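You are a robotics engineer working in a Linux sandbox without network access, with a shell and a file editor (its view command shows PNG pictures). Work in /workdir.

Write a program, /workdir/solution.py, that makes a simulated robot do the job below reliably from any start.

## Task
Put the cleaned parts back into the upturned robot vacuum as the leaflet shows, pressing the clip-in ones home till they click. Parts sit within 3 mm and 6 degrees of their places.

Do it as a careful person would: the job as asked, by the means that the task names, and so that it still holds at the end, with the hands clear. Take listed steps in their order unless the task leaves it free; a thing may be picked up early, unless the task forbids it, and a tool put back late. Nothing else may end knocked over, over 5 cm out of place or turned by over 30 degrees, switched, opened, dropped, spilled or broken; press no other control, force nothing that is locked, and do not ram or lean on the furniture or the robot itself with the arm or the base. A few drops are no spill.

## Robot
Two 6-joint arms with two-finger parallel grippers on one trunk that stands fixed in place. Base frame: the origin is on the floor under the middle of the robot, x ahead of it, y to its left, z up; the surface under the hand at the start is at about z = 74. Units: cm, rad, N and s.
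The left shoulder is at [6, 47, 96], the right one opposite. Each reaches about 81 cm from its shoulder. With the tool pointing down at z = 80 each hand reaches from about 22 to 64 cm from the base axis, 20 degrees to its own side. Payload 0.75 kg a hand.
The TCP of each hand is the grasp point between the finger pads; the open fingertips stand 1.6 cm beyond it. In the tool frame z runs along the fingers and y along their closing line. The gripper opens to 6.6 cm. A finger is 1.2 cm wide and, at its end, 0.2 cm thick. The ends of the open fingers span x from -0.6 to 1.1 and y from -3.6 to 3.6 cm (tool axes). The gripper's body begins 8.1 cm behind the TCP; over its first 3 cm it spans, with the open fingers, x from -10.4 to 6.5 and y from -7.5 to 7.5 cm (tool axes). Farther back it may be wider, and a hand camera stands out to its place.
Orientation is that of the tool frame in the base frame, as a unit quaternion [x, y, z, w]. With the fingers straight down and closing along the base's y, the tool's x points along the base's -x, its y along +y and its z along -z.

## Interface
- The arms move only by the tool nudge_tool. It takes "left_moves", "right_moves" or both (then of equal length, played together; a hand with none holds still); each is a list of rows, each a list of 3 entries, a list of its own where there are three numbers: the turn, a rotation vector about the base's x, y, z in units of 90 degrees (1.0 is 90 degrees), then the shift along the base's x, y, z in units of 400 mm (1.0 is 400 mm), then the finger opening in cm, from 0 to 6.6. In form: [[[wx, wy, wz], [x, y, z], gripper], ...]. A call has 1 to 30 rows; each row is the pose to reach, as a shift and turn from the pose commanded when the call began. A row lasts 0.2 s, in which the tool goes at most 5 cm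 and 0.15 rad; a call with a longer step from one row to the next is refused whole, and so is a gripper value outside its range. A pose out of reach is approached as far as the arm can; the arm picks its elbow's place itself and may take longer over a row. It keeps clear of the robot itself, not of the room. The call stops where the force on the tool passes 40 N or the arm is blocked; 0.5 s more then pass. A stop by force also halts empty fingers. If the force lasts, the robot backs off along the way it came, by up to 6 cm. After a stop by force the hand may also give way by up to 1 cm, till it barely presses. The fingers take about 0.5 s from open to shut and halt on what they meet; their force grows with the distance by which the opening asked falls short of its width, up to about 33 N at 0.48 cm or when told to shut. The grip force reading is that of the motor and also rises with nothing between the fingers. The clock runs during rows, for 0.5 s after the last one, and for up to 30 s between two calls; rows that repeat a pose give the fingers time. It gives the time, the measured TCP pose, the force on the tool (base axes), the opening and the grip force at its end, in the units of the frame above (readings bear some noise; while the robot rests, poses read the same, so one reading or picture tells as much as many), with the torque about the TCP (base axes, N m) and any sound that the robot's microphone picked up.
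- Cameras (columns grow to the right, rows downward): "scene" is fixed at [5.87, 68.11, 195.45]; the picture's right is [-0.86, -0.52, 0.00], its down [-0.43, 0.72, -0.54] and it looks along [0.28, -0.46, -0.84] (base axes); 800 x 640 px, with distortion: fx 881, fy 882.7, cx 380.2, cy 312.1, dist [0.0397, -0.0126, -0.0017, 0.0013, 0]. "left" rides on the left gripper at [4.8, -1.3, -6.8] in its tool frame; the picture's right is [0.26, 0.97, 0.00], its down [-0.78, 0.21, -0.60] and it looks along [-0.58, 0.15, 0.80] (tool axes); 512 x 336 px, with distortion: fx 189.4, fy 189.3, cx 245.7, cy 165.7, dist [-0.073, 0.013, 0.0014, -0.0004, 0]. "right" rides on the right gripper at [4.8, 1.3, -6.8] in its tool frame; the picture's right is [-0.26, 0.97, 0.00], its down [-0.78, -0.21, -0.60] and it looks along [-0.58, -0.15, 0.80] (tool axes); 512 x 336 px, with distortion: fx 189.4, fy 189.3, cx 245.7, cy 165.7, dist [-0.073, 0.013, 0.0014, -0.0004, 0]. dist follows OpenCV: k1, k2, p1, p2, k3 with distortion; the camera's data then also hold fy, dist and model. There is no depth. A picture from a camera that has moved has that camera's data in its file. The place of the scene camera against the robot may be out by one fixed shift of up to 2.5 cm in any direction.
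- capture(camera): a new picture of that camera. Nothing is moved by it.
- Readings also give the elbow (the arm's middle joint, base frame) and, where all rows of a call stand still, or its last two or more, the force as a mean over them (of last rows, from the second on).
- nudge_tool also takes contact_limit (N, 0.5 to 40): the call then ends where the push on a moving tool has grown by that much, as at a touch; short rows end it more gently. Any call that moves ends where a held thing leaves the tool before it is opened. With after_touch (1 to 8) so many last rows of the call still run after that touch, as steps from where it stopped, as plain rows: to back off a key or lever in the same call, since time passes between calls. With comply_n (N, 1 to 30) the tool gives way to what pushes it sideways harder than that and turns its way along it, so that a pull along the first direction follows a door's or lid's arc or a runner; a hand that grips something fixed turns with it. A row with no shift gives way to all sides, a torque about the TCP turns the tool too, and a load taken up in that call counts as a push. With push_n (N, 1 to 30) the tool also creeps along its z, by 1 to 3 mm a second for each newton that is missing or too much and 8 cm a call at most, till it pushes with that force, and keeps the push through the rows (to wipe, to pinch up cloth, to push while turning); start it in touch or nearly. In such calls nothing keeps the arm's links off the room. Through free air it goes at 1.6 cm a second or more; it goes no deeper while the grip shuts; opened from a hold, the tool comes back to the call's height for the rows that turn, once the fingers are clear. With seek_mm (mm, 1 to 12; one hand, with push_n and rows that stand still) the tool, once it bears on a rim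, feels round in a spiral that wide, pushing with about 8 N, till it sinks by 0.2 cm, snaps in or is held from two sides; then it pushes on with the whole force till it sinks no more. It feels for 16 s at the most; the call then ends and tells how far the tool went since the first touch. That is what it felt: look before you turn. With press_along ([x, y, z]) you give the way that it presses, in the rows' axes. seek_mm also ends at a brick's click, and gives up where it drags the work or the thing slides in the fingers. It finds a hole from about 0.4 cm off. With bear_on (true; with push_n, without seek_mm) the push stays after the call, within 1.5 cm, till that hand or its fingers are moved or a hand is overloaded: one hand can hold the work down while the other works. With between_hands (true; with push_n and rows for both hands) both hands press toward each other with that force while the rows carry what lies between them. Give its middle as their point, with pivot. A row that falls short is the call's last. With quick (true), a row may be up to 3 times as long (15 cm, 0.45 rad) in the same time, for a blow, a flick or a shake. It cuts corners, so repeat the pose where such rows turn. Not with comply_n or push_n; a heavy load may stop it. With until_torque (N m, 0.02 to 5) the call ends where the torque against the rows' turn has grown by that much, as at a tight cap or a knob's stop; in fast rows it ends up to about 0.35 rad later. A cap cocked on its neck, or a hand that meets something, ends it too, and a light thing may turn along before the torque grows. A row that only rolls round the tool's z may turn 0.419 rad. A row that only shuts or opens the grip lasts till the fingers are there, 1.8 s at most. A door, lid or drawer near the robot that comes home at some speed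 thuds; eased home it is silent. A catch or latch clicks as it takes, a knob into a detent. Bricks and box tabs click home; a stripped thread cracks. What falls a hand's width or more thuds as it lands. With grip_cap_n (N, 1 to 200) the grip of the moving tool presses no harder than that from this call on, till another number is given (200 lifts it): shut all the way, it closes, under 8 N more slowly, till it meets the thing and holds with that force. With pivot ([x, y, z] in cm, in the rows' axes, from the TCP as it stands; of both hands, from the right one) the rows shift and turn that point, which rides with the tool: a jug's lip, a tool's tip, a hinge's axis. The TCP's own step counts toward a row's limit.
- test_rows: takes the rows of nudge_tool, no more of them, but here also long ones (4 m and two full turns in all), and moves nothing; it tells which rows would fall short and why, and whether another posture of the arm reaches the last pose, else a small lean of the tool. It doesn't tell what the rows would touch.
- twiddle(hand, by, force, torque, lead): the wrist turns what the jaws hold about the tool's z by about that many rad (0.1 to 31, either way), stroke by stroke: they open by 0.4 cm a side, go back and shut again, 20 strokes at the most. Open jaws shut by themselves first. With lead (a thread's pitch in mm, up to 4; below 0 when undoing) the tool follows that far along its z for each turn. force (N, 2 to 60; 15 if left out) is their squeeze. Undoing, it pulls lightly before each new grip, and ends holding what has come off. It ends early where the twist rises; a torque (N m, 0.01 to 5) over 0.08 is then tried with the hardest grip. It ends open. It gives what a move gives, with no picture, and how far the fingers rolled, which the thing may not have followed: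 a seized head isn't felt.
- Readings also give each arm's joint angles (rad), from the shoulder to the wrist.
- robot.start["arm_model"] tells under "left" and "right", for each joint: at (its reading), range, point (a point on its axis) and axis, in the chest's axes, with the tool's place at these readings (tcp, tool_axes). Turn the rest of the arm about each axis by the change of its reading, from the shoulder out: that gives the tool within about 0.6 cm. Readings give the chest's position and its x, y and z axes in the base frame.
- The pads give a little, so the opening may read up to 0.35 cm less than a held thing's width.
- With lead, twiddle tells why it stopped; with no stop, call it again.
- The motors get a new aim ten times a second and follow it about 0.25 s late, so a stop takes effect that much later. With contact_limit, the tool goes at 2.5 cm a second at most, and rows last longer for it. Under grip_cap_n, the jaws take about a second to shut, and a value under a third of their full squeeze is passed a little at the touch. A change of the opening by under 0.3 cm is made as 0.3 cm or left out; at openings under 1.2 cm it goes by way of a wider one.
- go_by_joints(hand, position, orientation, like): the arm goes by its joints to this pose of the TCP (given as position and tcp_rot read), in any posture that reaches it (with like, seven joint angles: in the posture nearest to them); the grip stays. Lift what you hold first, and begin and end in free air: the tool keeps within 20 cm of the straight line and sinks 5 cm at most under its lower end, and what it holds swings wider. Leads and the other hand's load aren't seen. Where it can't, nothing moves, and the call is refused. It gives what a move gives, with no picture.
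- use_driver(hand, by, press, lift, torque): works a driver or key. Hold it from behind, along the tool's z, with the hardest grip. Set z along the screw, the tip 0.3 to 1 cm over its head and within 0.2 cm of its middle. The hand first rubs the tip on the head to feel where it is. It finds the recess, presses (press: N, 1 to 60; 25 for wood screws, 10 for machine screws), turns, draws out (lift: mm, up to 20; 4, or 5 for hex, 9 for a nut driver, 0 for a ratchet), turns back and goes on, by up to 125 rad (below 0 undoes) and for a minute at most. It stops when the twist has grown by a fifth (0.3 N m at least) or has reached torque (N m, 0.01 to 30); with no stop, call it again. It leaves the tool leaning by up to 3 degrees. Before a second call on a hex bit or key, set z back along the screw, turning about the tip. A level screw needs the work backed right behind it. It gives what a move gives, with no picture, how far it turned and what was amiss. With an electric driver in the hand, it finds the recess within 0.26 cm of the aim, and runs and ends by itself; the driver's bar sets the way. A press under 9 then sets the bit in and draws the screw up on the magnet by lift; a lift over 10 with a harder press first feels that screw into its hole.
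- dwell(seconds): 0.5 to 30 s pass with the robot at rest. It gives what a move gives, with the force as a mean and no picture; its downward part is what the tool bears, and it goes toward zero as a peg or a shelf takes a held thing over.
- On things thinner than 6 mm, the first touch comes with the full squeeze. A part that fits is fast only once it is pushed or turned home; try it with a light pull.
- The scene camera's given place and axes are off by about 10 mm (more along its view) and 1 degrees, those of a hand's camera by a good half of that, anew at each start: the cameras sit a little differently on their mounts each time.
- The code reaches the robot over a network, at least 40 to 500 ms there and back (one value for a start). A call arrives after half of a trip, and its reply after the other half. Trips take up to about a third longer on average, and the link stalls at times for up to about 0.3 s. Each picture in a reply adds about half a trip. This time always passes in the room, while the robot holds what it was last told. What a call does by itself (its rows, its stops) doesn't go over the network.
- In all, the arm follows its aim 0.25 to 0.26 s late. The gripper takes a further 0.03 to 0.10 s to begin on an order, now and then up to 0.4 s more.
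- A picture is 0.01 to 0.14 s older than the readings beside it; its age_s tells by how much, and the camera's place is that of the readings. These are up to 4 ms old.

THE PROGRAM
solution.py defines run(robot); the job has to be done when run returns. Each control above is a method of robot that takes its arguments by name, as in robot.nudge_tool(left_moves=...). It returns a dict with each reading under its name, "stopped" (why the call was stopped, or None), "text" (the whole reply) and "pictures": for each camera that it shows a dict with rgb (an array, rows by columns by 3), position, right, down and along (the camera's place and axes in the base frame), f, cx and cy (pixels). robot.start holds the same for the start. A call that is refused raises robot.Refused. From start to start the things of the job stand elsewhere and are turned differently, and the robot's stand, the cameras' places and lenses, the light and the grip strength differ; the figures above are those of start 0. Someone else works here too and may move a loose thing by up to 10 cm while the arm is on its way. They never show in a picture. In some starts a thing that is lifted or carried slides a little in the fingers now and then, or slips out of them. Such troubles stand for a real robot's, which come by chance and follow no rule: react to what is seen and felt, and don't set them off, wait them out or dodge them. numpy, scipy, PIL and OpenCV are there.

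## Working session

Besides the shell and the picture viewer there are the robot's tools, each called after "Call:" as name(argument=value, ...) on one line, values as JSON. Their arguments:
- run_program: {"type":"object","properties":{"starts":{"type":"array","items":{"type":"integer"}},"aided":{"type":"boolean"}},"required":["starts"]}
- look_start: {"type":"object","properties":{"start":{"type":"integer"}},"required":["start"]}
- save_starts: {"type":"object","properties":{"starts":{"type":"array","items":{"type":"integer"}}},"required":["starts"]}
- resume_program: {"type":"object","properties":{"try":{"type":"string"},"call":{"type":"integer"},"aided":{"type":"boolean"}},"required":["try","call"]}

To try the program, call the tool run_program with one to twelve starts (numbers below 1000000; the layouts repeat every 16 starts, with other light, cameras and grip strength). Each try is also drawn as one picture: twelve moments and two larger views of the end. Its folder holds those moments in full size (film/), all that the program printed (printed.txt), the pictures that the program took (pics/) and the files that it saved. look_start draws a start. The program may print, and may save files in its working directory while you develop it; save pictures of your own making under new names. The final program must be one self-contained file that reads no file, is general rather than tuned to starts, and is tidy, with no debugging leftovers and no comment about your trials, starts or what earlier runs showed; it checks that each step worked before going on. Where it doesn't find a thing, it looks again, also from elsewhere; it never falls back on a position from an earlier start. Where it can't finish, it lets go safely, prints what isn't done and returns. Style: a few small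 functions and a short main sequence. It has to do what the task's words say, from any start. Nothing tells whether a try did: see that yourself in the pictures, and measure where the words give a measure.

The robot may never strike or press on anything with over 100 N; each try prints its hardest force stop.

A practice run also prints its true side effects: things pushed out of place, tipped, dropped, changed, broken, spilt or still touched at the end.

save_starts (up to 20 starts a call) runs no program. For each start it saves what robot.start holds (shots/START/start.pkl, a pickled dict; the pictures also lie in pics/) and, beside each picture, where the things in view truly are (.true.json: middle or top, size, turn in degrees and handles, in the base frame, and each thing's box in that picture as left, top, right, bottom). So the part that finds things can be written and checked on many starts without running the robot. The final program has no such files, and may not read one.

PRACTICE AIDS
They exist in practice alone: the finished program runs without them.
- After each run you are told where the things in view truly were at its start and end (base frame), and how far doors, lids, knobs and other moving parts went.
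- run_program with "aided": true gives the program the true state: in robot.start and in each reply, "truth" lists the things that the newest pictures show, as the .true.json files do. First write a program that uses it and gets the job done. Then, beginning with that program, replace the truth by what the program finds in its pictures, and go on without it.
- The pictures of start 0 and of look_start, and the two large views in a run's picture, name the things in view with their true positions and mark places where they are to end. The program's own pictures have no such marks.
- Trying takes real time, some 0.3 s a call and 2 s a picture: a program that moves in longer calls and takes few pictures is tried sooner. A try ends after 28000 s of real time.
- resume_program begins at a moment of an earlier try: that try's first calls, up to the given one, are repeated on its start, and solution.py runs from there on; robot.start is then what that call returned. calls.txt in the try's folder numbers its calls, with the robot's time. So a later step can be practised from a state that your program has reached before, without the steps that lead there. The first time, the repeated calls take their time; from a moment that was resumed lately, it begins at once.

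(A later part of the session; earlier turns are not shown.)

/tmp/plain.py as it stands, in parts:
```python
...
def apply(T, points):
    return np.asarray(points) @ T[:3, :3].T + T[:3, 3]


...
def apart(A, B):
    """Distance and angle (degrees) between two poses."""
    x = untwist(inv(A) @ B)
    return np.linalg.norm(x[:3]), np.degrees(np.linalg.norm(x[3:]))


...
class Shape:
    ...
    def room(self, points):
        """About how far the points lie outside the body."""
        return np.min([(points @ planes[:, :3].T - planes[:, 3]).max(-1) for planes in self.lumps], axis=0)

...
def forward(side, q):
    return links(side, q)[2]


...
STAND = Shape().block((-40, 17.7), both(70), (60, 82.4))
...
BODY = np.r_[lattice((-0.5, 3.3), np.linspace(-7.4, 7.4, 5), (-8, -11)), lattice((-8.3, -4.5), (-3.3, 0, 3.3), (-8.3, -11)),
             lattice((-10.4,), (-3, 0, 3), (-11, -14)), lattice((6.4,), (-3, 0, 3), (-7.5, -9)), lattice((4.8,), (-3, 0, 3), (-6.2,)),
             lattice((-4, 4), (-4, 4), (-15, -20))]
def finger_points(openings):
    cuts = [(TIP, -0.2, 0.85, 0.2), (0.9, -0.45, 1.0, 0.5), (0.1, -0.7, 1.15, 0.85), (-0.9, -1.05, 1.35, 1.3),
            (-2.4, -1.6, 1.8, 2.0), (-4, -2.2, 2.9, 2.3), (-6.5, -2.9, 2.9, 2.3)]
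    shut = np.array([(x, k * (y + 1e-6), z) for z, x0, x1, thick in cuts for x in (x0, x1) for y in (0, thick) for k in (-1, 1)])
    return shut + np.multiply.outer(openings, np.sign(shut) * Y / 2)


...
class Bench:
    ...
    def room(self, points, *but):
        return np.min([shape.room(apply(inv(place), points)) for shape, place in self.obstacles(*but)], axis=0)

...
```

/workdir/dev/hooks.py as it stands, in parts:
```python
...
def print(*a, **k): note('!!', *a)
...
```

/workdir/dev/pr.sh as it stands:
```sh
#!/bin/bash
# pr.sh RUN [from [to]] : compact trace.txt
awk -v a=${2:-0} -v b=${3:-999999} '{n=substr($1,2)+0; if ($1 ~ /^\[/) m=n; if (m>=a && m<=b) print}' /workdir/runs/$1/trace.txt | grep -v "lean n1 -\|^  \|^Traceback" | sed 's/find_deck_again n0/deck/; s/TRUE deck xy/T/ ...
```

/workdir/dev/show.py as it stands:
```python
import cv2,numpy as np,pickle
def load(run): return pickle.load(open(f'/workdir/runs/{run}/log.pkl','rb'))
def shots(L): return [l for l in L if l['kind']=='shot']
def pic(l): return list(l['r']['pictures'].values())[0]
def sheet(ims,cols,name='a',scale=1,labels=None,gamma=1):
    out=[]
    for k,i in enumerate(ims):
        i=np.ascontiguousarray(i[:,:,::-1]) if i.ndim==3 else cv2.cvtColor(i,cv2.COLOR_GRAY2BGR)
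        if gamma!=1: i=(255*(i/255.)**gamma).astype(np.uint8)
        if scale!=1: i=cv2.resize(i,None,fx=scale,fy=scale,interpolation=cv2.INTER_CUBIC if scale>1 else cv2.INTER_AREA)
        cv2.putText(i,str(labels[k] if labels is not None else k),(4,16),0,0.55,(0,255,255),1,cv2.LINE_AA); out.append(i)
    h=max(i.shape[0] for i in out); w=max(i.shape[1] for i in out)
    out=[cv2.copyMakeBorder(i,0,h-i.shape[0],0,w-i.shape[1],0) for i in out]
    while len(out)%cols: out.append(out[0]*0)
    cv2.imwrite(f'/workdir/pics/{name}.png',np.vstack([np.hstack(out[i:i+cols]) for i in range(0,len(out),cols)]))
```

```bash
cd /workdir; cat src/i_find.py; cat src/a_geometry.py | sed -n 20,100p
```

```text
# ---------------------------------------------------------------- finding the parts

CELL = 0.3


class Part:
    """A part and where it lies; None while that is not known."""

    def __init__(self, kind):
        self.kind, self.place, self.last_seen = kind, None, None
        self.at_bay = self.clicked = self.seated = False

    def lose(self):
        self.last_seen, self.place = self.place[:3, 3], None

    @property
    def on_table(self):
        return self.place is not None and self.place[2, 3] < TABLE + 2.5

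    @property
    def top(self):
        """A point in the middle of the side that is up."""
        size = self.kind.size
        return apply(self.place, size * Z) if self.place[2, 2] > 0.7 else apply(self.place, size * Z / 3) + size[0] / 2 * Z


class Bench:
    """What is known of the table: the vacuum, the parts, and the lines round all that lay on it at first."""

    def __init__(self, arms):
        self.arms, self.deck, self.home = {arm.side: arm for arm in arms}, None, None
        self.parts, self.load, self.bounds, self.surveys = [Part(step.kind) for step in STEPS], None, None, 0

    def use(self, side):
        """Hand over to this arm, with the other one out of its way."""
        for arm in self.arms.values():
            if arm.side != side:
                arm.park()
        return self.arms[side]

    def holder(self, step):
        return next((part for part in self.parts if part.kind is step.within), None)

    def seat(self, step, like=None):
        """Where a step's part is to sit; of the two ways round, the one that is more like the given pose."""
        seat = (self.holder(step).place if step.within else self.deck) @ step.seat
        return seat if like is None or like[:3, 0] @ seat[:3, 0] > 0 or len(step.kind.turns) == 1 else seat @ spin(Z, 180)

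    def obstacles(self, *but):
        return [(HULL, self.deck)] + [(part.kind.shape, part.place) for part in self.parts if part.place is not None and part not in but]

    def room(self, points, *but):
        return np.min([shape.room(apply(inv(place), points)) for shape, place in self.obstacles(*but)], axis=0)

    def hiders(self, picture, *but):
        return [(shape, T, 0.0) for shape, T in self.obstacles(*but)[1:] if np.linalg.norm(T[:3, 3] - picture.place[:3, 3]) < 50]

    def mark_bounds(self):
        shapes = [(CASING, self.deck), *self.obstacles()[1:]]
        self.bounds = ConvexHull(np.vstack([apply(place, shape.rows[:, :3])[:, :2] for shape, place in shapes])).equations

    def inset(self, points):
        """How far the table surely reaches all round these points."""
        return -(points[..., :2] @ self.bounds[:, :2].T + self.bounds[:, 2]).max(-1)

    def ground(self, point):
        """The height of the table or the deck under a point."""
        return TABLE + DECK_HEIGHT * (np.linalg.norm(point[:2] - self.deck[:2, 3]) < RADIUS + 0.8)

    @property
    def clicks(self):
        return sum(arm.clicks for arm in self.arms.values())

    @property
    def casing(self):
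        return [(CASING, self.deck, 0.0)]


def resting(place, shift=1.0, turn=8.0):
    """The information matrix for a loose part: level on the table, but maybe propped up on the vacuum."""
    return lying(place, shift, turn) if place[2, 3] < TABLE + 2.5 else loose((shift, shift, 0.4), (5, 5, turn), place)


def top_view(pictures, points, hiders):
    """For each picture, which of these points it shows from above, their colours, and how much they count."""
    for picture in pictures:
        steep = unit(picture.place[:3, 3] - points)[:, 2]
        near = np.flatnonzero(steep > 0.6)
        seen, px = picture.shows(points[near], hiders)
        x, y = np.round(px[seen]).astype(int).T
        yield near[seen], picture.rgb[y, x], np.float32(steep[near[seen]] ** 6)


def tone_map(views, tone, grid):
    like, total = np.zeros((2, grid.size // 3))
    for cells, rgb, weight in views:
        like[cells] += likeness(rgb, TONES[tone], 1.3)[0] * weight
        total[cells] += weight
    return np.float32(like / (total + 1e-6)).reshape(grid.shape[:2])


def footprint(size, turn):
    """A template that asks for a rectangle's tone within it and against that tone around it."""
    line = steps(np.ceil((np.hypot(*size) / 2 + 1.5) / CELL) * CELL, CELL)
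    out = (np.abs(apply(spin(Z, -turn), lattice(line, line, [0]))[:, :2]) - np.array(size) / 2).max(1).reshape(len(line), -1)
    inner, ring = out < 0, (out > 0.5) & (out < 1.4)
    return np.float32(inner / inner.sum() - ring / ring.sum())


def candidates(kind, rest, tones, grid, count):
    """Places where the map of the kind's tone looks most like its footprint."""
    size = np.abs(rest[:2, :3]) @ kind.size if kind.blob is None else kind.blob
    turns = np.arange(0, 180, 12)
    scores = np.array([cv2.filter2D(tones, -1, footprint(size, turn), borderType=cv2.BORDER_REPLICATE) for turn in turns])
    best = scores.max(0)
    for _ in range(count):
        at = np.unravel_index(best.argmax(), best.shape)
        if best[at] < 0.08:
            return
        yield pose(grid[at]) @ spin(Z, turns[scores[:, at[0], at[1]].argmax()]) @ rest
        best[np.linalg.norm(grid - grid[at], axis=-1) < max(size) / 2 + 1] = 0


def good_views(kind, place, pictures, hiders):
    """The pictures that show most of a part, the best first."""
    points = apply(place, lattice(*[np.linspace(-0.5, 0.5, 3)] * 2, (0.5, 1)) * kind.size)
    shares = [picture.shows(points, hiders)[0].mean() for picture in pictures]
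    worth = [share ** 2 * unit(p.place[:3, 3] - place[:3, 3])[2] / np.linalg.norm(p.place[:3, 3] - place[:3, 3])
             for p, share in zip(pictures, shares)]
    return [pictures[k] for k in np.argsort(worth)[::-1] if shares[k] > 0.6 and worth[k] > 0.4 * max(worth)][:3]


def blueness(place, pictures):
    """How blue the floor of one half of the cassette looks. That of the half for the filters bears a white label."""
    points, shades = apply(place, lattice(steps(2, 0.5) + 2.93, steps(1.5, 0.5), [0.3])), [0.5]
    for picture in pictures:
        seen, px = picture.shows(points, [(CASSETTE.shape, place, 0.0)])
        shades += list(likeness(picture.sample(px[None])[0], TONES[STEEL], 1.3)[0][seen])
    return np.mean(shades)


def examine(kind, place, pictures, hiders, span=0.6, turns=(0,)):
    """Fit a part in the picture that shows it best, and judge that fit by the others too. None if none shows it."""
    views = good_views(kind, place, pictures, hiders)
    if not views:
        return None
    fit = views[0].search(kind.shape, place, resting(place), span, turns, hiders)
    fits = [fit] + [picture.fit(kind.shape, fit.place, lying(fit.place, 0.25, 2), hiders, (4, 3, 2)) for picture in views[1:]]
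    fit.quality = sum(f.quality * f.amount for f in fits) / (sum(f.amount for f in fits) + 1e-6) / kind.usual
    if kind is CASSETTE and blueness(fit.place, views) > blueness(fit.place @ spin(Z, 180), views):
        fit.place = fit.place @ spin(Z, 180)
    return fit


def overlap(kind, place, other):
    points = apply(inv(other.place) @ place, lattice(*[(-0.3, 0, 0.3)] * 2, [0.5]) * kind.size)
    return np.any(np.all(np.abs(points - other.kind.size * Z / 2) < other.kind.size / 2 + [0, 0, 1], axis=1))


def stands_out(bench, kind, place, picture):
    """Whether a fit on the deck rests there and covers some of the plain deck, so that it isn't just a dark bay."""
    points = apply(place, lattice(*[np.linspace(-0.4, 0.4, 5)] * 2, (0.2, 0.8)) * kind.size)
    eye, local = (apply(inv(bench.deck), p) for p in (picture.place[:3, 3], points))
    behind = eye + (local - eye) * eye[2] / (eye[2] - local[:, 2:])
    plain = np.all([(np.abs(behind[:, :2] - np.mean(bay, 1)) > np.ptp(bay, axis=1) / 2 + 0.3).any(1) for bay in BAYS], axis=0)
    seen, px = picture.shows(points[plain])
    covered = likeness(picture.sample(px[None])[0], TONES[DARK], 1.3)[0][seen] if seen.any() else np.zeros(1)
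    return kind.tone != DARK or (local[:, 2].min() < 2.2 and plain.mean() > 0.3 and covered.mean() > 0.6)


def sightings(bench, kinds, pictures, ground):
    """Fits for parts of these kinds that lie on the table, or on the deck if that is the ground."""
    eyes, views = np.array([picture.place[:2, 3] for picture in pictures]), {}
    xs, ys = (np.arange(low - 24, high + 30, CELL) for low, high in zip(eyes.min(0), eyes.max(0)))
    grid = lattice(xs, ys, [ground]).reshape(len(xs), len(ys), 3)
    for kind, rest in [(kind, rest) for kind in kinds for rest in kind.rests]:
        height = round(np.abs(rest[2, :3]) @ kind.size - 0.3)
        if height not in views:
            views[height] = list(top_view(pictures, grid.reshape(-1, 3) + height * Z, bench.casing))
        for place in candidates(kind, rest, tone_map(views[height], kind.tone, grid), grid, 8 if kind.tone == DARK else 4):
            fit = examine(kind, place, pictures, bench.casing, 1.2, kind.doubt(rest))
            if fit is not None and fit.quality > 0.65 and bench.ground(fit.place[:3, 3]) == ground:
                if ground == TABLE or stands_out(bench, kind, fit.place, good_views(kind, place, pictures, bench.casing)[0]):
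                    yield fit, kind


def take_stock(bench, pictures):
    """Bring the loose parts' places up to date, and look for those whose place isn't known."""
    for part in bench.parts:
        if part.on_table:
            fit = examine(part.kind, part.place, pictures, bench.casing + bench.hiders(pictures[0], part))
            if fit is not None and fit.quality > 0.55:
                part.place = fit.place
            elif fit is not None:
                part.lose()
    missing = [part for part in bench.parts if part.place is None]
    fallen = {part.kind for part in missing if part.last_seen is not None and part.last_seen[2] > TABLE + 3}
    found = [*sightings(bench, {part.kind for part in missing}, pictures, TABLE), *sightings(bench, fallen, pictures, TABLE + DECK_HEIGHT)]
    for fit, kind in sorted(found, key=lambda pair: -pair[0].quality):
        wanted = [part for part in missing if part.kind is kind and part.place is None]
        if wanted and not any(overlap(kind, fit.place, other) for other in bench.parts if other.place is not None):
            wanted[0].place = fit.place
    return found


def photograph(bench, side, targets, distance):
    """Pictures of these points, from above."""
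    arm, pictures = bench.use(side), []
    arm.opening = WIDE
    for target in targets:
        choices = [arm.facing(target, distance + more, 0, pitch) for more in (0, 7) for pitch in (5, 15, 25, 35, 45, -10, -25)]
        choices = [T for T in choices if strain(side, T) < 6 and STAND.room(apply(T, np.r_[BODY, finger_points(WIDE)])).min() > 2]
        if choices:
            arm.travel(choices[0])
            pictures.append(arm.look())
    return pictures


def survey(bench):
    """Look over the whole table on both sides of the vacuum; each later time from closer by and from other places."""
    pictures, again = [], bench.surveys > 0
    middle = bench.deck[:3, 3] - DECK_HEIGHT * Z + again * 3 * NOISE[bench.surveys] * [1, 1, 0]
    around = [(x, y) for k, y in enumerate((52, 36, 21)) for x in (-15, 2, 19)[::1 - 2 * (k % 2)]] + [(-19, 5)]
    for side in SHOULDER:
        pictures += photograph(bench, side, [middle + (x, -MIRROR[side] * y, 0) for x, y in around], 25 if again else 30)
    bench.surveys += 1
    take_stock(bench, pictures)


def nearer_side(point):
    return "left" if point[1] > 0 else "right"


def look_around(bench, point, offsets, distance):
    pictures = photograph(bench, nearer_side(point), np.array(offsets) + (*point[:2], bench.ground(point)), distance)
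    if pictures:
        take_stock(bench, pictures)


def locate(bench, part):
    """Look where a part lies now. What has gone from its place is sought close by, and this part then all over the table."""
    if part.on_table:
        look_around(bench, part.place[:3, 3], [(0, 0, 0)], 22)
    for other in bench.parts:
        for offsets in ([(0, 0, 0)], [(6, 8, 0), (6, -8, 0), (-7, 0, 0)]):
            if other.place is None and other.last_seen is not None:
                look_around(bench, other.last_seen, offsets, 26)
        if other is not part:
            other.last_seen = None
    if part.place is None:
        survey(bench)
    if part.place is None:
        raise Trouble(f"the {part.kind.name} was not found")
    return v / (np.linalg.norm(v, axis=-1, keepdims=True) + 1e-12)


def pose(at=(0, 0, 0), turn=np.eye(3)):
    T = np.eye(4)
    T[:3, :3], T[:3, 3] = turn, at
    return T


def twist(x):
    return pose(x[:3], cv2.Rodrigues(np.array(x[3:], float))[0])


def untwist(T):
    R = T[:3, :3]
    sine = np.array([R[2, 1] - R[1, 2], R[0, 2] - R[2, 0], R[1, 0] - R[0, 1]]) / 2
    angle = np.arctan2(np.linalg.norm(sine), (np.trace(R) - 1) / 2)
    return np.r_[T[:3, 3], unit(sine) * angle if angle < 3 else cv2.Rodrigues(R.copy())[0][:, 0]]


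def spin(axis, degrees):
    return twist(np.r_[0, 0, 0, np.radians(degrees) * np.asarray(axis)])


def inv(T):
    return pose(-T[:3, :3].T @ T[:3, 3], T[:3, :3].T)


def apply(T, points):
    return np.asarray(points) @ T[:3, :3].T + T[:3, 3]


def raised(T, height):
    return pose(height * Z) @ T


def turned(T, degrees, pivot=np.zeros(3)):
    """The pose turned about the vertical through a point of its own."""
    return pose(apply(T, pivot)) @ spin(Z, degrees) @ pose(-apply(T, pivot)) @ T


def apart(A, B):
    """Distance and angle (degrees) between two poses."""
    x = untwist(inv(A) @ B)
    return np.linalg.norm(x[:3]), np.degrees(np.linalg.norm(x[3:]))


def heading(T):
    return np.degrees(np.arctan2(T[1, 0], T[0, 0]))


def loose(shift, turn, T=np.eye(4)):
    """Information matrix of a pose T that may be off by so many cm and degrees, along the axes that T is given in."""
    axes = np.kron(np.eye(2), T[:3, :3])
    return axes.T @ np.diag(1 / np.r_[np.broadcast_to(shift, 3), np.radians(np.broadcast_to(turn, 3))] ** 2) @ axes


def hinged(shift, turn, T):
    """Like loose, but the turns are about the origin of the frame that T is given in."""
    lever = np.eye(6)
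    lever[:3, 3:] = np.cross(T[:3, 3] @ T[:3, :3], np.eye(3)).T
    return lever.T @ loose(shift, turn, T) @ lever


def lying(T, shift=1.0, turn=8.0):
    """The information matrix for a thing that lies on a level surface of known height."""
    return loose((shift, shift, 0.15), (0.7, 0.7, turn), T)


def both(half, middle=0.0):
    return middle - half, middle + half


def lattice(xs, ys, zs):
    return np.stack(np.meshgrid(xs, ys, zs, indexing="ij"), -1).reshape(-1, 3).astype(float)


def steps(half, step):
    return np.arange(-half, half + step / 2, step)
```

```bash
cd /workdir; cat dev/slides.py; cat dev/resid.py
```

```text
import re,sys,numpy as np
for run in sys.argv[1:]:
    out=[];name=None;prev=None;k=0
    for l in open(f'/workdir/runs/{run}/trace.txt'):
        if 'choose_route' in l: name=' '.join(l.split()[3:5])+' '+l.split()[6]; prev=None;k=0
        m=re.search(r'^\[(\d+)\] check n\d q([\d.]+) w([\d.]+) held \[(.*?)\] \[(.*?)\]',l)
        if m:
            v=np.array([float(x) for x in (m[4]+' '+m[5]).split()]); k+=1
            if prev is not None and k==2 and np.abs(v-prev).max()>0: out.append('%s@%s d%s q%s'%(name,m[1],(v-prev).round(1).tolist(),m[2]))
            prev=v
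    print(run,*out,sep='\n   ')
from lib import *
import collections
def groups(shape):
    r=shape.rows; g=np.zeros(len(r),int)
    for i in range(1,len(r)):
        same=abs(r[i,15]-r[i-1,15])<1e-9 and np.linalg.norm(r[i,:3]-r[i-1,:3])<1.5*r[i,15]+1e-6 and r[i,3:6]@r[i-1,3:6]>0.8
        g[i]=g[i-1]+(not same)
    return g
R=collections.defaultdict(lambda:collections.defaultdict(list))
def add(name,shape,p,place,others):
    g=groups(shape); T,o=p.seen_from_camera(place,others); f=p.probe(shape,T,o,6)
    if f is None: return
    wh,w=nearest_edges(f,np.zeros(len(f['px'])),5.0); sc=np.linalg.norm(f['J'][:,:3],axis=1)
    for k in np.unique(g[f['seen']]):
        m=(g[f['seen']]==k); ok=m&(w>0.3*f['share'])
        if m.sum()>=4: R[name][k].append((np.median(wh[ok]/sc[ok]) if ok.sum()>=3 else np.nan,ok.sum()/m.sum()))
which=sys.argv[1]
for run in sys.argv[2:]:
    L=load(run)
    for l in L:
        if l['call']!='capture' or 'fits' not in l: continue
        p=None
        for nm,T in l['fits']:
            if T is None or (nm=='deck')!=(which=='deck'): continue
            p=p or logpic(l)
            if nm=='deck':
                oth=[(KINDS[n].shape,U,0.1) for n,U in l['fits'] if n!='deck' and U is not None]
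                b=[x['bench'] for x in L if 'bench' in x and x['n']<l['n']][-1]
                oth+=[(KINDS[n].shape,T@inv(b['deck'])@U,0.25) for n,U,s in b['parts'] if s]
                T=p.fit(DECK,T,loose((0.2,0.2,0.1),(0.3,0.3,0.5)),oth,(6,4,3,2)).place
                add(nm,DECK,p,T,oth)
            elif nm!='foam filter' or l['w']>6: add(nm,KINDS[nm].shape,p,T,[])
    del L
for nm,d in R.items():
    sh=DECK if nm=='deck' else KINDS[nm].shape; g=groups(sh); print('==',nm)
    for k,v in sorted(d.items()):
        v=np.array(v); r=sh.rows[g==k]; ok=v[np.isfinite(v[:,0]),0]
        if len(v)>=6 and (len(ok)<3 or abs(np.median(ok))>0.045 or v[:,1].mean()<0.4): print('  mid %s dir %s n%d off %s found %.2f'%(r[:,:3].mean(0).round(2),r[0,3:6].round(1),len(v),np.percentile(ok,[25,50,75]).round(2) if len(ok) else '',v[:,1].mean()))
```

```bash
cd /workdir; python3 dev/slides.py $(ls runs | grep "^01[56]"); python3 - <<'E'
import pickle,glob
for r in ['016_start1']:
    L=pickle.load(open(f'/workdir/runs/{r}/log.pkl','rb'))
    l=[x for x in L if x['n']==480][0]; print(l['r']['truth'][:3]); print({k:v for k,v in L[481]['r'].items() if k not in('truth','pic')})
E
```

```text
015_start0
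   green roller w2.6@228 d[-0.0, -0.1, 0.2, 0.0, 0.7, 0.4] q0.84
   foam filter w4.6@542 d[0.2, 0.0, 0.3, -1.4, -1.8, 0.3] q0.69
   pleated filter w5.2@637 d[-0.2, -0.0, 0.6, -0.7, -3.4, 0.1] q1.26
   wheel unit w1.9@1020 d[0.2, -0.0, -0.0, -1.1, -1.7, 0.2] q0.78
015_start1
015_start12
   battery cover w5.0@168 d[-0.1, -0.0, 0.2, -0.1, -0.7, 0.0] q0.99
   foam filter w5.2@485 d[-0.2, -0.1, 0.3, 0.2, 10.2, -0.1] q0.90
015_start15
   battery cover w5.0@170 d[-0.2, 0.0, 0.1, -0.3, 1.1, -0.1] q1.02
   green roller w2.6@270 d[-0.1, -0.0, 0.2, 1.1, 4.8, 1.8] q0.88
   foam filter w4.6@713 d[-0.5, -0.0, -0.1, -0.9, 16.2, 0.0] q0.67
   swivel caster w3.1@1088 d[-0.0, 0.0, 0.0, -2.7, -1.8, 0.1] q1.04
   wheel unit w1.9@1185 d[0.4, -0.1, -0.3, -2.5, -8.3, -0.3] q0.85
   wheel unit w5.0@1285 d[-0.3, 0.0, 0.5, -0.3, 12.2, 0.1] q0.91
   wheel unit w1.9@1324 d[0.1, 0.0, -0.2, 0.9, 0.5, -0.2] q0.82
015_start2
   dust cassette w5.6@504 d[-0.1, 0.0, -0.1, 0.7, 0.7, 0.3] q1.00
   foam filter w4.6@588 d[0.2, 0.1, -0.4, -2.1, 4.9, -0.4] q0.81
   wheel unit w1.9@890 d[0.3, -0.0, -0.1, -0.2, -2.7, 0.0] q0.88
015_start4
015_start5
   foam filter w4.6@515 d[0.6, 0.1, -0.5, -2.7, -1.7, -0.2] q0.77
   cassette lid w5.6@647 d[0.2, -0.0, -0.1, -0.1, -0.2, 0.1] q0.77
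015_start6
015_start8
015_start9
   foam filter w5.2@531 d[-0.0, 0.0, 0.0, 1.4, 0.2, -0.1] q0.94
   wheel unit w5.0@919 d[-0.1, 0.0, 0.4, 0.5, 1.9, 0.1] q0.85
   wheel unit w1.9@964 d[-0.1, 0.0, 0.6, 0.1, -0.1, 0.4] q0.83
016_start1
   battery cover w5.0@166 d[-0.2, -0.0, 0.4, -0.8, -2.0, 0.4] q0.98
   foam filter w5.2@480 d[0.2, -0.1, -0.2, 0.2, 9.7, -0.3] q0.89
   pleated filter w4.6@654 d[-0.1, 0.0, 0.5, 0.4, -0.6, -0.1] q1.14
   cassette lid w5.6@734 d[0.2, -0.0, -0.0, -0.5, -0.7, -0.1] q1.02
016_start3
   dust cassette w0.2@568 d[0.1, 0.1, -0.3, -0.8, -0.5, -0.1] q1.24
   foam filter w5.2@652 d[-0.5, -0.0, 0.2, 0.7, 7.9, 0.8] q0.88
   cassette lid w5.6@822 d[0.1, -0.1, 0.4, 0.5, -3.0, -0.6] q0.86
   wheel unit w1.9@1103 d[0.0, -0.1, -0.3, -3.7, 1.6, 0.0] q0.95
   wheel unit w5.0@1305 d[0.4, -0.0, 0.0, 0.5, -17.0, -0.1] q0.64
016_start4
016_start6
   battery pack w3.8@343 d[0.0, 0.0, 0.0, 0.2, 2.3, 0.1] q1.08
   wheel unit w5.0@1192 d[-0.1, 0.0, 0.2, -0.4, 5.5, 0.1] q0.96
   wheel unit w1.9@1234 d[0.1, -0.0, -0.1, -0.6, -0.4, 0.0] q0.89
016_start7
   swivel caster w3.1@1553 d[0.1, -0.0, -0.1, -0.1, 7.0, -0.1] q1.13
   wheel unit w5.0@1617 d[0.2, -0.0, -0.2, -0.3, -9.0, 0.0] q0.81
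016_start8
   foam filter w4.6@517 d[0.0, -0.0, 0.1, 0.4, -2.1, -0.4] q0.82
[{'name': 'robot vacuum', 'centre': [46.2, -8.4, 77.9], 'size': [31.0, 31.0, 7.9], 'yaw': -89.0, 'tilt': 0, 'foot_top_z': [74.0, 81.9]}, {'name': 'battery pack', 'centre': [39.2, -8.6, 79.2], 'size': [7.2, 3.8, 2.0], 'yaw': -89.0, 'tilt': 0, 'foot_top_z': [78.2, 80.2]}, {'name': 'brush roller', 'centre': [45.1, -8.4, 80.2], 'size': [14.0, 2.8, 2.8], 'yaw': -89.0, 'tilt': 0, 'foot_top_z': [78.8, 81.6]}]
{'stopped': None, 'text': "t: 802.8\nleft_position: [32.79, 47.66, 100.93]\nleft_tcp_rot: [0.011, 0.999, -0.011, -0.03]\nleft_ft_force: [-0.6, 0.3, -0.4]\nleft_torque: [-0.04, -0.02, 0.02]\nleft_gripper_width: 6.56\nleft_gripper_force: 0.1\nleft_joint angles: [-0.038, -0.243, 0.0, 2.005, 0.017, 1.442, -0.065]\nleft_elbow: [4.58, 46.9, 126.61]\nright_position: [54.54, -10.88, 85.26]\nright_tcp_rot: [0.993, 0.019, 0.119, 0.01]\nright_ft_force: [-6.5, -4.5, 0.2]\nright_torque: [0.03, -0.06, -0.07]\nright_gripper_width: 3.24\nright_gripper_force: 9.6\nright_joint angles: [0.693, 0.916, 0.0, 0.819, -0.175, 1.237, -2.443]\nright_elbow: [27.11, -29.49, 109.5]\nright joints allow a turn about the tool's z of: [5.411, -0.524]\nchest position: [-0.01, 0.0, 96.02]\nchest axes: [[1.0, 0.0, 0.0], [0.0, 1.0, 0.0], [0.0, 0.0, 1.0]]", 't': 802.8, 'left_position': [32.79, 47.66, 100.93], 'left_tcp_rot': [0.011, 0.999, -0.011, -0.03], 'left_ft_force': [-0.6, 0.3, -0.4], 'left_torque': [-0.04, -0.02, 0.02], 'left_gripper_width': 6.56, 'left_gripper_force': 0.1, 'left_joint angles': [-0.038, -0.243, 0.0, 2.005, 0.017, 1.442, -0.065], 'left_elbow': [4.58, 46.9, 126.61], 'right_position': [54.54, -10.88, 85.26], 'right_tcp_rot': [0.993, 0.019, 0.119, 0.01], 'right_ft_force': [-6.5, -4.5, 0.2], 'right_torque': [0.03, -0.06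, -0.07], 'right_gripper_width': 3.24, 'right_gripper_force': 9.6, 'right_joint angles': [0.693, 0.916, 0.0, 0.819, -0.175, 1.237, -2.443], 'right_elbow': [27.11, -29.49, 109.5], "right joints allow a turn about the tool's z of": [5.411, -0.524], 'chest position': [-0.01, 0.0, 96.02], 'chest axes': [[1.0, 0.0, 0.0], [0.0, 1.0, 0.0], [0.0, 0.0, 1.0]]}
```

```bash
cd /workdir/dev; cat > body1.py <<'E'
from lib import *
rows=[];ok=[]
for run in [r.split('/')[-1] for r in sorted(glob.glob('../runs/01[456]_*'))]:
    try: L=load(run)
    except Exception as e: print(run,e); continue
    for l in L:
        if l['call']!='nudge_tool' or 'q' not in l: continue
        k=[v for k,v in l['r'].items() if 'reach' in k]
        T=forward(l['side'],l['q']); w=l['r'][l['side']+'_gripper_width']
        if k and 'body' in k[0]: rows.append((run,l['n'],l['side'],l['q'],w,k[0]))
        elif not k and T[0,3]<36: ok.append((run,l['n'],l['side'],l['q'],w))
    del L
pickle.dump((rows,ok),open('body.pkl','wb'))
last=None
for run,n,side,q,w,k in rows:
    T=forward(side,q)
    if last is not None and apart(T,last)[0]<1.5 and apart(T,last)[1]<5: continue
    last=T; P=apply(T,np.r_[BODY,finger_points(w)]); r=STAND.room(P); i=r.argmin()
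    print(run,n,side,'tcp',T[:3,3].round(1),'x',T[:3,0].round(2),'z',T[:3,2].round(2),'q',q.round(2),'w',w,'room %.1f'%r[i],P[i].round(1),np.r_[BODY,finger_points(w)][i].round(1),k.split(';')[-1])
E
python3 body1.py
```

```text
015_start1 [Errno 2] No such file or directory: '/workdir/runs/015_start1/log.pkl'
015_start6 [Errno 2] No such file or directory: '/workdir/runs/015_start6/log.pkl'
015_start8 [Errno 2] No such file or directory: '/workdir/runs/015_start8/log.pkl'
014_start3 272 right tcp [ 22.8 -34.4  81.8] x [-0.1   0.97 -0.22] z [-0.   -0.22 -0.98] q [ 0.79  0.03  2.5  -0.22  0.78  2.43] w 4.37 room 1.4 [ 18.5 -32.6  83.8] [ 1.8 -4.2 -2.4]  short by 0.6 cm and 0.035 rad)
014_start3 285 right tcp [ 22.9 -34.1  77.5] x [-0.1   0.97 -0.22] z [-0.   -0.22 -0.98] q [ 0.79  0.19  2.52 -0.27  0.61  2.5 ] w 4.37 room 0.5 [ 18.2 -30.9  80.9] [ 2.9 -4.5 -4. ]  short by 0.5 cm and 0.0 rad)
016_start3 315 right tcp [ 22.9 -34.   82. ] x [-0.09  0.97 -0.21] z [ 0.   -0.21 -0.98] q [ 0.79  0.02  2.5  -0.21  0.78  2.43] w 6.55 room 0.5 [ 18.2 -32.9  82.7] [ 1.4 -4.6 -0.9]  short by 0.4 cm and 0.0 rad)
016_start3 324 right tcp [ 23.2 -39.2  81.5] x [ 0.09 -0.9   0.43] z [ 0.03 -0.43 -0.9 ] q [ 0.78  0.08  2.54 -0.44  0.88 -0.53] w 4.37 room 1.1 [ 18.8 -37.1  83. ] [-1.6  4.2 -2.4]  short by 0.4 cm and 0.0 rad)
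016_start3 336 right tcp [ 23.4 -39.9  77.8] x [ 0.09 -0.9   0.43] z [ 0.04 -0.43 -0.9 ] q [ 0.76  0.22  2.57 -0.54  0.72 -0.44] w 4.37 room 0.7 [ 18.4 -35.   82.5] [-2.9  4.5 -6.5]  short by 0.7 cm and 0.0 rad)
016_start3 348 right tcp [ 22.8 -34.2  81.6] x [-0.1   0.97 -0.21] z [ 0.   -0.21 -0.98] q [ 0.79  0.03  2.51 -0.22  0.77  2.43] w 4.37 room 1.3 [ 18.4 -32.3  83.7] [ 1.8 -4.2 -2.4]  short by 0.5 cm and 0.017 rad)
016_start3 362 right tcp [ 22.9 -34.2  77.1] x [-0.1   0.97 -0.21] z [ 0.   -0.21 -0.98] q [ 0.79  0.21  2.52 -0.28  0.58  2.51] w 4.37 room 0.5 [ 18.2 -30.9  80.5] [ 2.9 -4.5 -4. ]  short by 0.4 cm and 0.0 rad)
016_start3 891 right tcp [22.   7.4 79.1] x [ 0.74 -0.65 -0.18] z [-0.14  0.11 -0.98] q [ 1.22  0.92  1.01  0.19  1.16 -1.27] w 4.88 room 0.6 [18.3  4.8 81.8] [-1.6  4.4 -2.4]  short by 0.3 cm and 0.0 rad)
016_start3 913 right tcp [21.7  7.1 79.2] x [0.95 0.31 0.08] z [ 0.08  0.02 -1.  ] q [ 1.31  0.91  1.01 -0.08  1.17 -2.12] w 4.88 room 0.6 [17.8 10.8 83. ] [-2.2 -4.7 -4. ]  short by 0.5 cm and 0.0 rad)
016_start3 1309 left tcp [34.1 -4.4 88.7] x [ 0.33 -0.02  0.95] z [ 0.94 -0.02 -0.33] q [ 1.39  0.85  1.28 -1.38  1.23 -1.08] w 4.8 room 1.0 [17.4 -7.  83.4] [-10.4   3.  -14. ]  short by 0.5 cm and 0.0 rad)
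016_start3 1590 left tcp [33.3 -4.6 86.8] x [ 0.59 -0.03  0.81] z [ 0.81 -0.   -0.59] q [ 1.36  0.82  1.22 -1.06  1.14 -1.32] w 4.76 room 2.4 [18.2 -7.3 84.8] [-10.4   3.  -11. ]  short by 0.4 cm and 0.0 rad)
016_start6 109 left tcp [23.9 40.8 77.4] x [0.12 0.92 0.37] z [ 0.04  0.37 -0.93] q [ 0.67  0.2   2.6  -0.56  0.63 -0.52] w 5.59 room 0.6 [18.3 36.3 82.4] [-2.9 -5.1 -6.5]  short by 0.4 cm and 0.0 rad)
016_start6 130 left tcp [23.7 40.1 77.2] x [-0.11 -0.95 -0.28] z [ 0.03  0.28 -0.96] q [ 0.63  0.17  2.62 -0.48  0.54  2.52] w 5.59 room 0.5 [18.2 36.1 82.6] [ 2.9  5.1 -6.5]  short by 0.3 cm and 0.0 rad)
016_start6 145 left tcp [23.7 42.6 80.8] x [-0.1  -0.9   0.43] z [-0.08 -0.43 -0.9 ] q [-0.21  0.02  2.67  0.64  0.74  0.7 ] w 5.59 room 1.5 [19.  42.6 83.9] [ 1.8  4.8 -2.4]  short by 0.3 cm and 0.0 rad)
016_start6 229 left tcp [23.8 42.7 79. ] x [-0.1  -0.9   0.43] z [-0.07 -0.43 -0.9 ] q [-0.22  0.11  2.68  0.72  0.66  0.6 ] w 5.59 room 1.3 [19.  42.7 82. ] [ 1.8  4.8 -2.4]  short by 0.8 cm and 0.0 rad)
016_start6 262 left tcp [23.9 40.7 77.5] x [0.12 0.92 0.37] z [ 0.03  0.37 -0.93] q [ 0.67  0.2   2.6  -0.55  0.63 -0.54] w 5.59 room 0.6 [18.3 36.3 82.5] [-2.9 -5.1 -6.5]  short by 0.3 cm and 0.0 rad)
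016_start6 275 left tcp [23.8 43.2 79.8] x [ 0.12  0.93 -0.35] z [-0.06 -0.35 -0.94] q [-0.16  0.03  2.68  0.59  0.64 -2.38] w 5.59 room 1.3 [19.  43.2 82.7] [-1.6 -4.8 -2.4]  short by 0.3 cm and 0.0 rad)
016_start6 324 left tcp [23.9 40.  77. ] x [-0.12 -0.95 -0.29] z [ 0.01  0.29 -0.96] q [ 0.63  0.19  2.6  -0.47  0.57  2.5 ] w 5.59 room 0.7 [18.4 35.9 82.5] [ 2.9  5.1 -6.5]  short by 0.6 cm and 0.0 rad)
016_start6 500 right tcp [ 23.2 -26.4  77. ] x [-0.1  -0.94  0.33] z [-0.09 -0.32 -0.94] q [ 0.96  0.4   2.18 -0.14  0.89 -0.39] w 4.35 room 1.2 [ 18.9 -27.3  82. ] [ 2.9  4.5 -4. ]  short by 0.3 cm and 0.0 rad)
016_start6 537 right tcp [ 22.2 -17.8  81.5] x [-0.22 -0.91  0.35] z [-0.15 -0.32 -0.93] q [ 1.08  0.45  1.87 -0.03  1.19 -0.23] w 4.4 room 1.0 [ 18.7 -17.9  83.1] [ 1.4  3.5 -0.9]  short by 0.8 cm and 0.017 rad)
016_start6 551 right tcp [ 22.7 -17.5  77. ] x [-0.22 -0.92  0.34] z [-0.14 -0.31 -0.94] q [ 1.07  0.56  1.86 -0.03  1.07 -0.24] w 4.4 room 0.6 [ 18.3 -17.8  82. ] [ 2.9  4.5 -4. ]  short by 0.4 cm and 0.0 rad)
016_start6 557 right tcp [ 23.2 -15.   81.2] x [-0.26 -0.95 -0.18] z [ 0.03  0.18 -0.98] q [ 1.04  0.26  2.17  0.12  0.55 -0.36] w 4.4 room 0.9 [ 18.6 -16.   83.3] [ 1.8  4.2 -2.4]  short by 0.7 cm and 0.0 rad)
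```

```bash
cd /workdir; dev/pr.sh 016_start4 415 490 | cut -c1-200; cd dev; python3 -c "
from lib import *
L=load('016_start4')
for l in L:
    if 463<=l['n']<=486 and l['call']=='nudge_tool': print(l['n'],len(l['args']['right_moves']),l['r']['right_position'],l['r']['right_joint angles'],l['r']['right_ft_force'],l['r']['right_gripper_width'],[v for k,v in l['r'].items() if 'reach' in k])
print([ (j['range']) for j in shots(0)['arm_model']['right']['joints']] if 0 else '')
import pickle; s=pickle.load(open('../shots/0/start.pkl','rb')); print(s['arm_model']['right'])
"
```

```text
[415] press n27 HOME clicked True
[423] approach n6 [-0.07 -0.08 -0.11] rot [-0.3 0. 0.6]
[425] lower n2 above 0.00 off [-0.01 -0.04] rot [-0.2 -0.1 0.6] F [-0.8 -1.4 2.1]
[426] deck q0.85 a33 d [ 0.03 -0.05 -0.03]
[428] deck q0.91 a29 d [0. 0. 0.]
[430] deck q0.89 a31 d [ 0.39 -0.31 -0.01]
[432] deck q0.91 a30 d [0. 0. 0.]
[434] deck q0.92 a30 d [0. 0. 0.]
[436] deck q0.90 a38 d [ 1.31 -0.87 -0.21]
[438] deck q0.94 a31 d [ 0.56 -0.27 0.2 ]
[440] deck q0.93 a31 d [ 0.44 -0.26 -0. ]
[442] pull_vacuum n27 3.2 cm 9 deg
[444] choose_route n0 dust cassette right w0.2 tilt -50/-50 turn None from [ 77. -26.] to [ 47. -47.]
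[452] approach n6 [ 0.05 -0.18 0.11] rot [-0.5 0.7 -0.7]
[461] lower n9 above 0.40 off [0.2 0.02] rot [-0.1 0.2 -0.3] F [-4.8 -2. 2.2]
[461] !! the fingers met something above the dust cassette
[464] choose_route n0 NONE dust cassette at [ 77.04 -25.56 73.81]
[471] approach n5 [-0.05 0.03 0.09] rot [-0.2 0.7 0.3]
[478] lower n7 above 0.96 off [0.32 0.06] rot [ 0.4 -1. 0.3] F [2.5 0.4 4.3]
[481] drag n17 dust cassette by [-12.22 -4.45 0. ] T [18.4 20.8] foot -7.0 yaw 46 tilt 90 vac [49.6, -9.1] -100.0
[482] STOP None [('right hand out of reach, approached as far as the arm can', 'row 3 (row 3: joint 6 at its end (1 is at the shoulder); short by 1.6 
[483] STOP None [('right hand out of reach, approached as far as the arm can', 'row 1 (row 1: joint 6 at its end (1 is at the shoulder); short by 0.9 
[484] STOP None [('right hand out of reach, approached as far as the arm can', 'row 1 (row 1: joint 6 at its end (1 is at the shoulder); short by 0.8 
[484] !! the right arm was stopped on its way
[485] STOP None [('right hand out of reach, approached as far as the arm can', 'row 1 (row 1: joint 6 at its end (1 is at the shoulder); short by 0.8 
[486] STOP None [('right hand out of reach, approached as far as the arm can', 'row 2 (row 2: joint 6 at its end (1 is at the shoulder); short by 1.6 
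[487] STOP None [('right hand out of reach, approached as far as the arm can', 'row 1 (row 1: joint 6 at its end (1 is at the shoulder); short by 1.4 
[487] !! the right arm was stopped on its way
[488] STOP None [('right hand out of reach, approached as far as the arm can', 'row 1 (row 1: joint 6 at its end (1 is at the shoulder); short by 1.2 
[489] STOP None [('right hand out of reach, approached as far as the arm can', 'row 1 (row 1: joint 6 at its end (1 is at the shoulder); short by 1.2 
[490] STOP None [('right hand out of reach, approached as far as the arm can', 'row 1 (row 1: joint 6 at its end (1 is at the shoulder); short by 1.0 
[490] !! the right arm was stopped on its way
463 1 [69.56, -28.8, 85.24] [0.274, 1.0, 0.0, 0.691, 0.023, 1.045, 0.079] [-12.2, -3.3, 0.9] 6.59 []
465 20 [76.0, -27.56, 88.19] [0.274, 1.026, 0.0, 0.686, -0.016, 0.641, 1.663] [-9.9, -4.1, 1.0] 0.0 []
466 5 [76.45, -27.41, 82.22] [0.274, 1.127, 0.0, 0.695, -0.019, 0.513, 1.67] [-0.4, -0.1, 2.5] 0.0 []
467 7 [75.54, -25.84, 80.43] [0.293, 1.129, 0.0, 0.754, 0.016, 0.445, 1.646] [-12.4, -3.5, 2.6] 0.0 []
468 2 [75.88, -26.48, 80.02] [0.281, 1.145, 0.0, 0.738, 0.035, 0.447, 1.623] [-7.6, -1.9, 1.6] 0.0 []
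469 2 [76.06, -26.63, 79.71] [0.278, 1.159, 0.0, 0.719, 0.044, 0.452, 1.611] [-11.9, -3.9, 1.9] 0.0 []
470 2 [76.12, -26.68, 79.7] [0.276, 1.161, 0.0, 0.716, 0.047, 0.452, 1.607] [-7.8, -1.3, 1.1] 0.0 []
471 2 [76.1, -26.79, 79.56] [0.274, 1.164, 0.0, 0.716, 0.051, 0.45, 1.604] [-9.2, -1.2, 2.1] 0.0 []
472 2 [76.19, -26.82, 79.15] [0.274, 1.173, 0.0, 0.716, 0.047, 0.436, 1.602] [-2.6, -1.3, 1.6] 0.0 []
473 2 [76.24, -26.8, 79.07] [0.274, 1.175, 0.0, 0.714, 0.049, 0.431, 1.602] [-3.8, -0.8, 2.1] 0.0 []
474 2 [76.3, -26.81, 79.03] [0.274, 1.175, 0.0, 0.723, 0.051, 0.414, 1.602] [6.6, 2.1, 2.6] 0.0 []
475 2 [76.32, -26.79, 79.04] [0.274, 1.175, 0.0, 0.724, 0.052, 0.41, 1.602] [3.9, 1.7, 2.5] 0.0 []
476 2 [76.35, -26.79, 79.03] [0.274, 1.175, 0.0, 0.724, 0.052, 0.407, 1.602] [-3.7, 0.5, 5.1] 0.0 []
477 2 [76.44, -26.79, 78.99] [0.274, 1.178, 0.0, 0.721, 0.054, 0.4, 1.602] [-9.4, -1.7, 7.0] 0.0 []
478 2 [76.44, -26.8, 78.98] [0.274, 1.178, 0.0, 0.721, 0.054, 0.4, 1.602] [2.5, 0.4, 4.3] 0.0 []
479 20 [68.33, -30.13, 75.46] [0.269, 0.932, 0.0, 1.382, 0.85, -0.017, 0.791] [4.6, -0.4, 5.2] 0.0 []
480 7 [65.26, -31.03, 75.24] [0.251, 0.866, 0.0, 1.58, -0.187, -0.19, 1.822] [9.2, 2.1, 7.9] 0.0 []
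481 4 [63.67, -31.53, 76.97] [0.251, 0.778, 0.0, 1.635, -0.36, -0.087, 1.99] [5.2, 2.5, -5.1] 0.0 []
482 20 [63.38, -31.44, 80.53] [0.251, 0.689, 0.0, 1.663, -1.08, -0.042, 2.714] [5.6, 2.2, -5.0] 6.6 ['row 3 (row 3: joint 6 at its end (1 is at the shoulder); short by 1.6 cm and 0.017 rad)']
483 20 [63.17, -31.29, 81.12] [0.251, 0.67, 0.0, 1.672, -1.297, -0.051, 2.941] [4.5, 1.5, -5.9] 6.6 ['row 1 (row 1: joint 6 at its end (1 is at the shoulder); short by 0.9 cm and 0.017 rad)']
484 20 [63.14, -31.29, 81.81] [0.251, 0.654, 0.0, 1.677, -1.438, -0.051, 3.075] [3.9, 1.2, -4.5] 6.6 ['row 1 (row 1: joint 6 at its end (1 is at the shoulder); short by 0.8 cm and 0.017 rad)']
485 20 [63.11, -31.24, 82.55] [0.251, 0.639, 0.0, 1.684, -1.438, -0.052, 3.075] [5.0, 0.6, -5.0] 6.6 ['row 1 (row 1: joint 6 at its end (1 is at the shoulder); short by 0.8 cm and 0.0 rad)']
486 20 [63.09, -31.14, 83.77] [0.251, 0.611, 0.0, 1.695, -1.396, -0.059, 3.04] [5.5, 1.6, -5.1] 6.6 ['row 2 (row 2: joint 6 at its end (1 is at the shoulder); short by 1.6 cm and 0.017 rad)']

{'at': [0.92433, 0.37402, 0.0, 1.16239, 0.00052, 1.62822, 0.91874], 'range': [[-3.05433, 3.05433], [-1.81514, 1.22173], [0.0, 0.0], [0.03491, 3.10669], [-3.05433, 3.05433], [-1.8326, 2.19911], [-3.05433, 3.05433]], 'point': [[6.0, -47.0, -4.81], [6.0, -47.0, 0.0], [6.0, -47.0, 0.0], [15.94, -33.82, 25.75], [27.98, -17.87, 26.44], [34.0, -9.89, 26.78], [33.85, -10.08, 16.31]], 'axis': [[0.0, 0.0, 1.0], [-0.7983, 0.6023, 0.0], [0.0, 0.0, 0.0], [-0.7983, 0.6023, 0.0], [0.602, 0.7978, 0.0343], [-0.7983, 0.6023, 0.0006], [-0.0144, -0.018, -0.9997]], 'slides': [False, False, False, False, False, False, False], 'tcp': [33.72, -10.25, 6.81], 'tool_axes': [[-0.9999, -0.0047, 0.0136], [-0.0049, 0.9998, -0.0179], [-0.0136, -0.018, -0.9997]]}
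```

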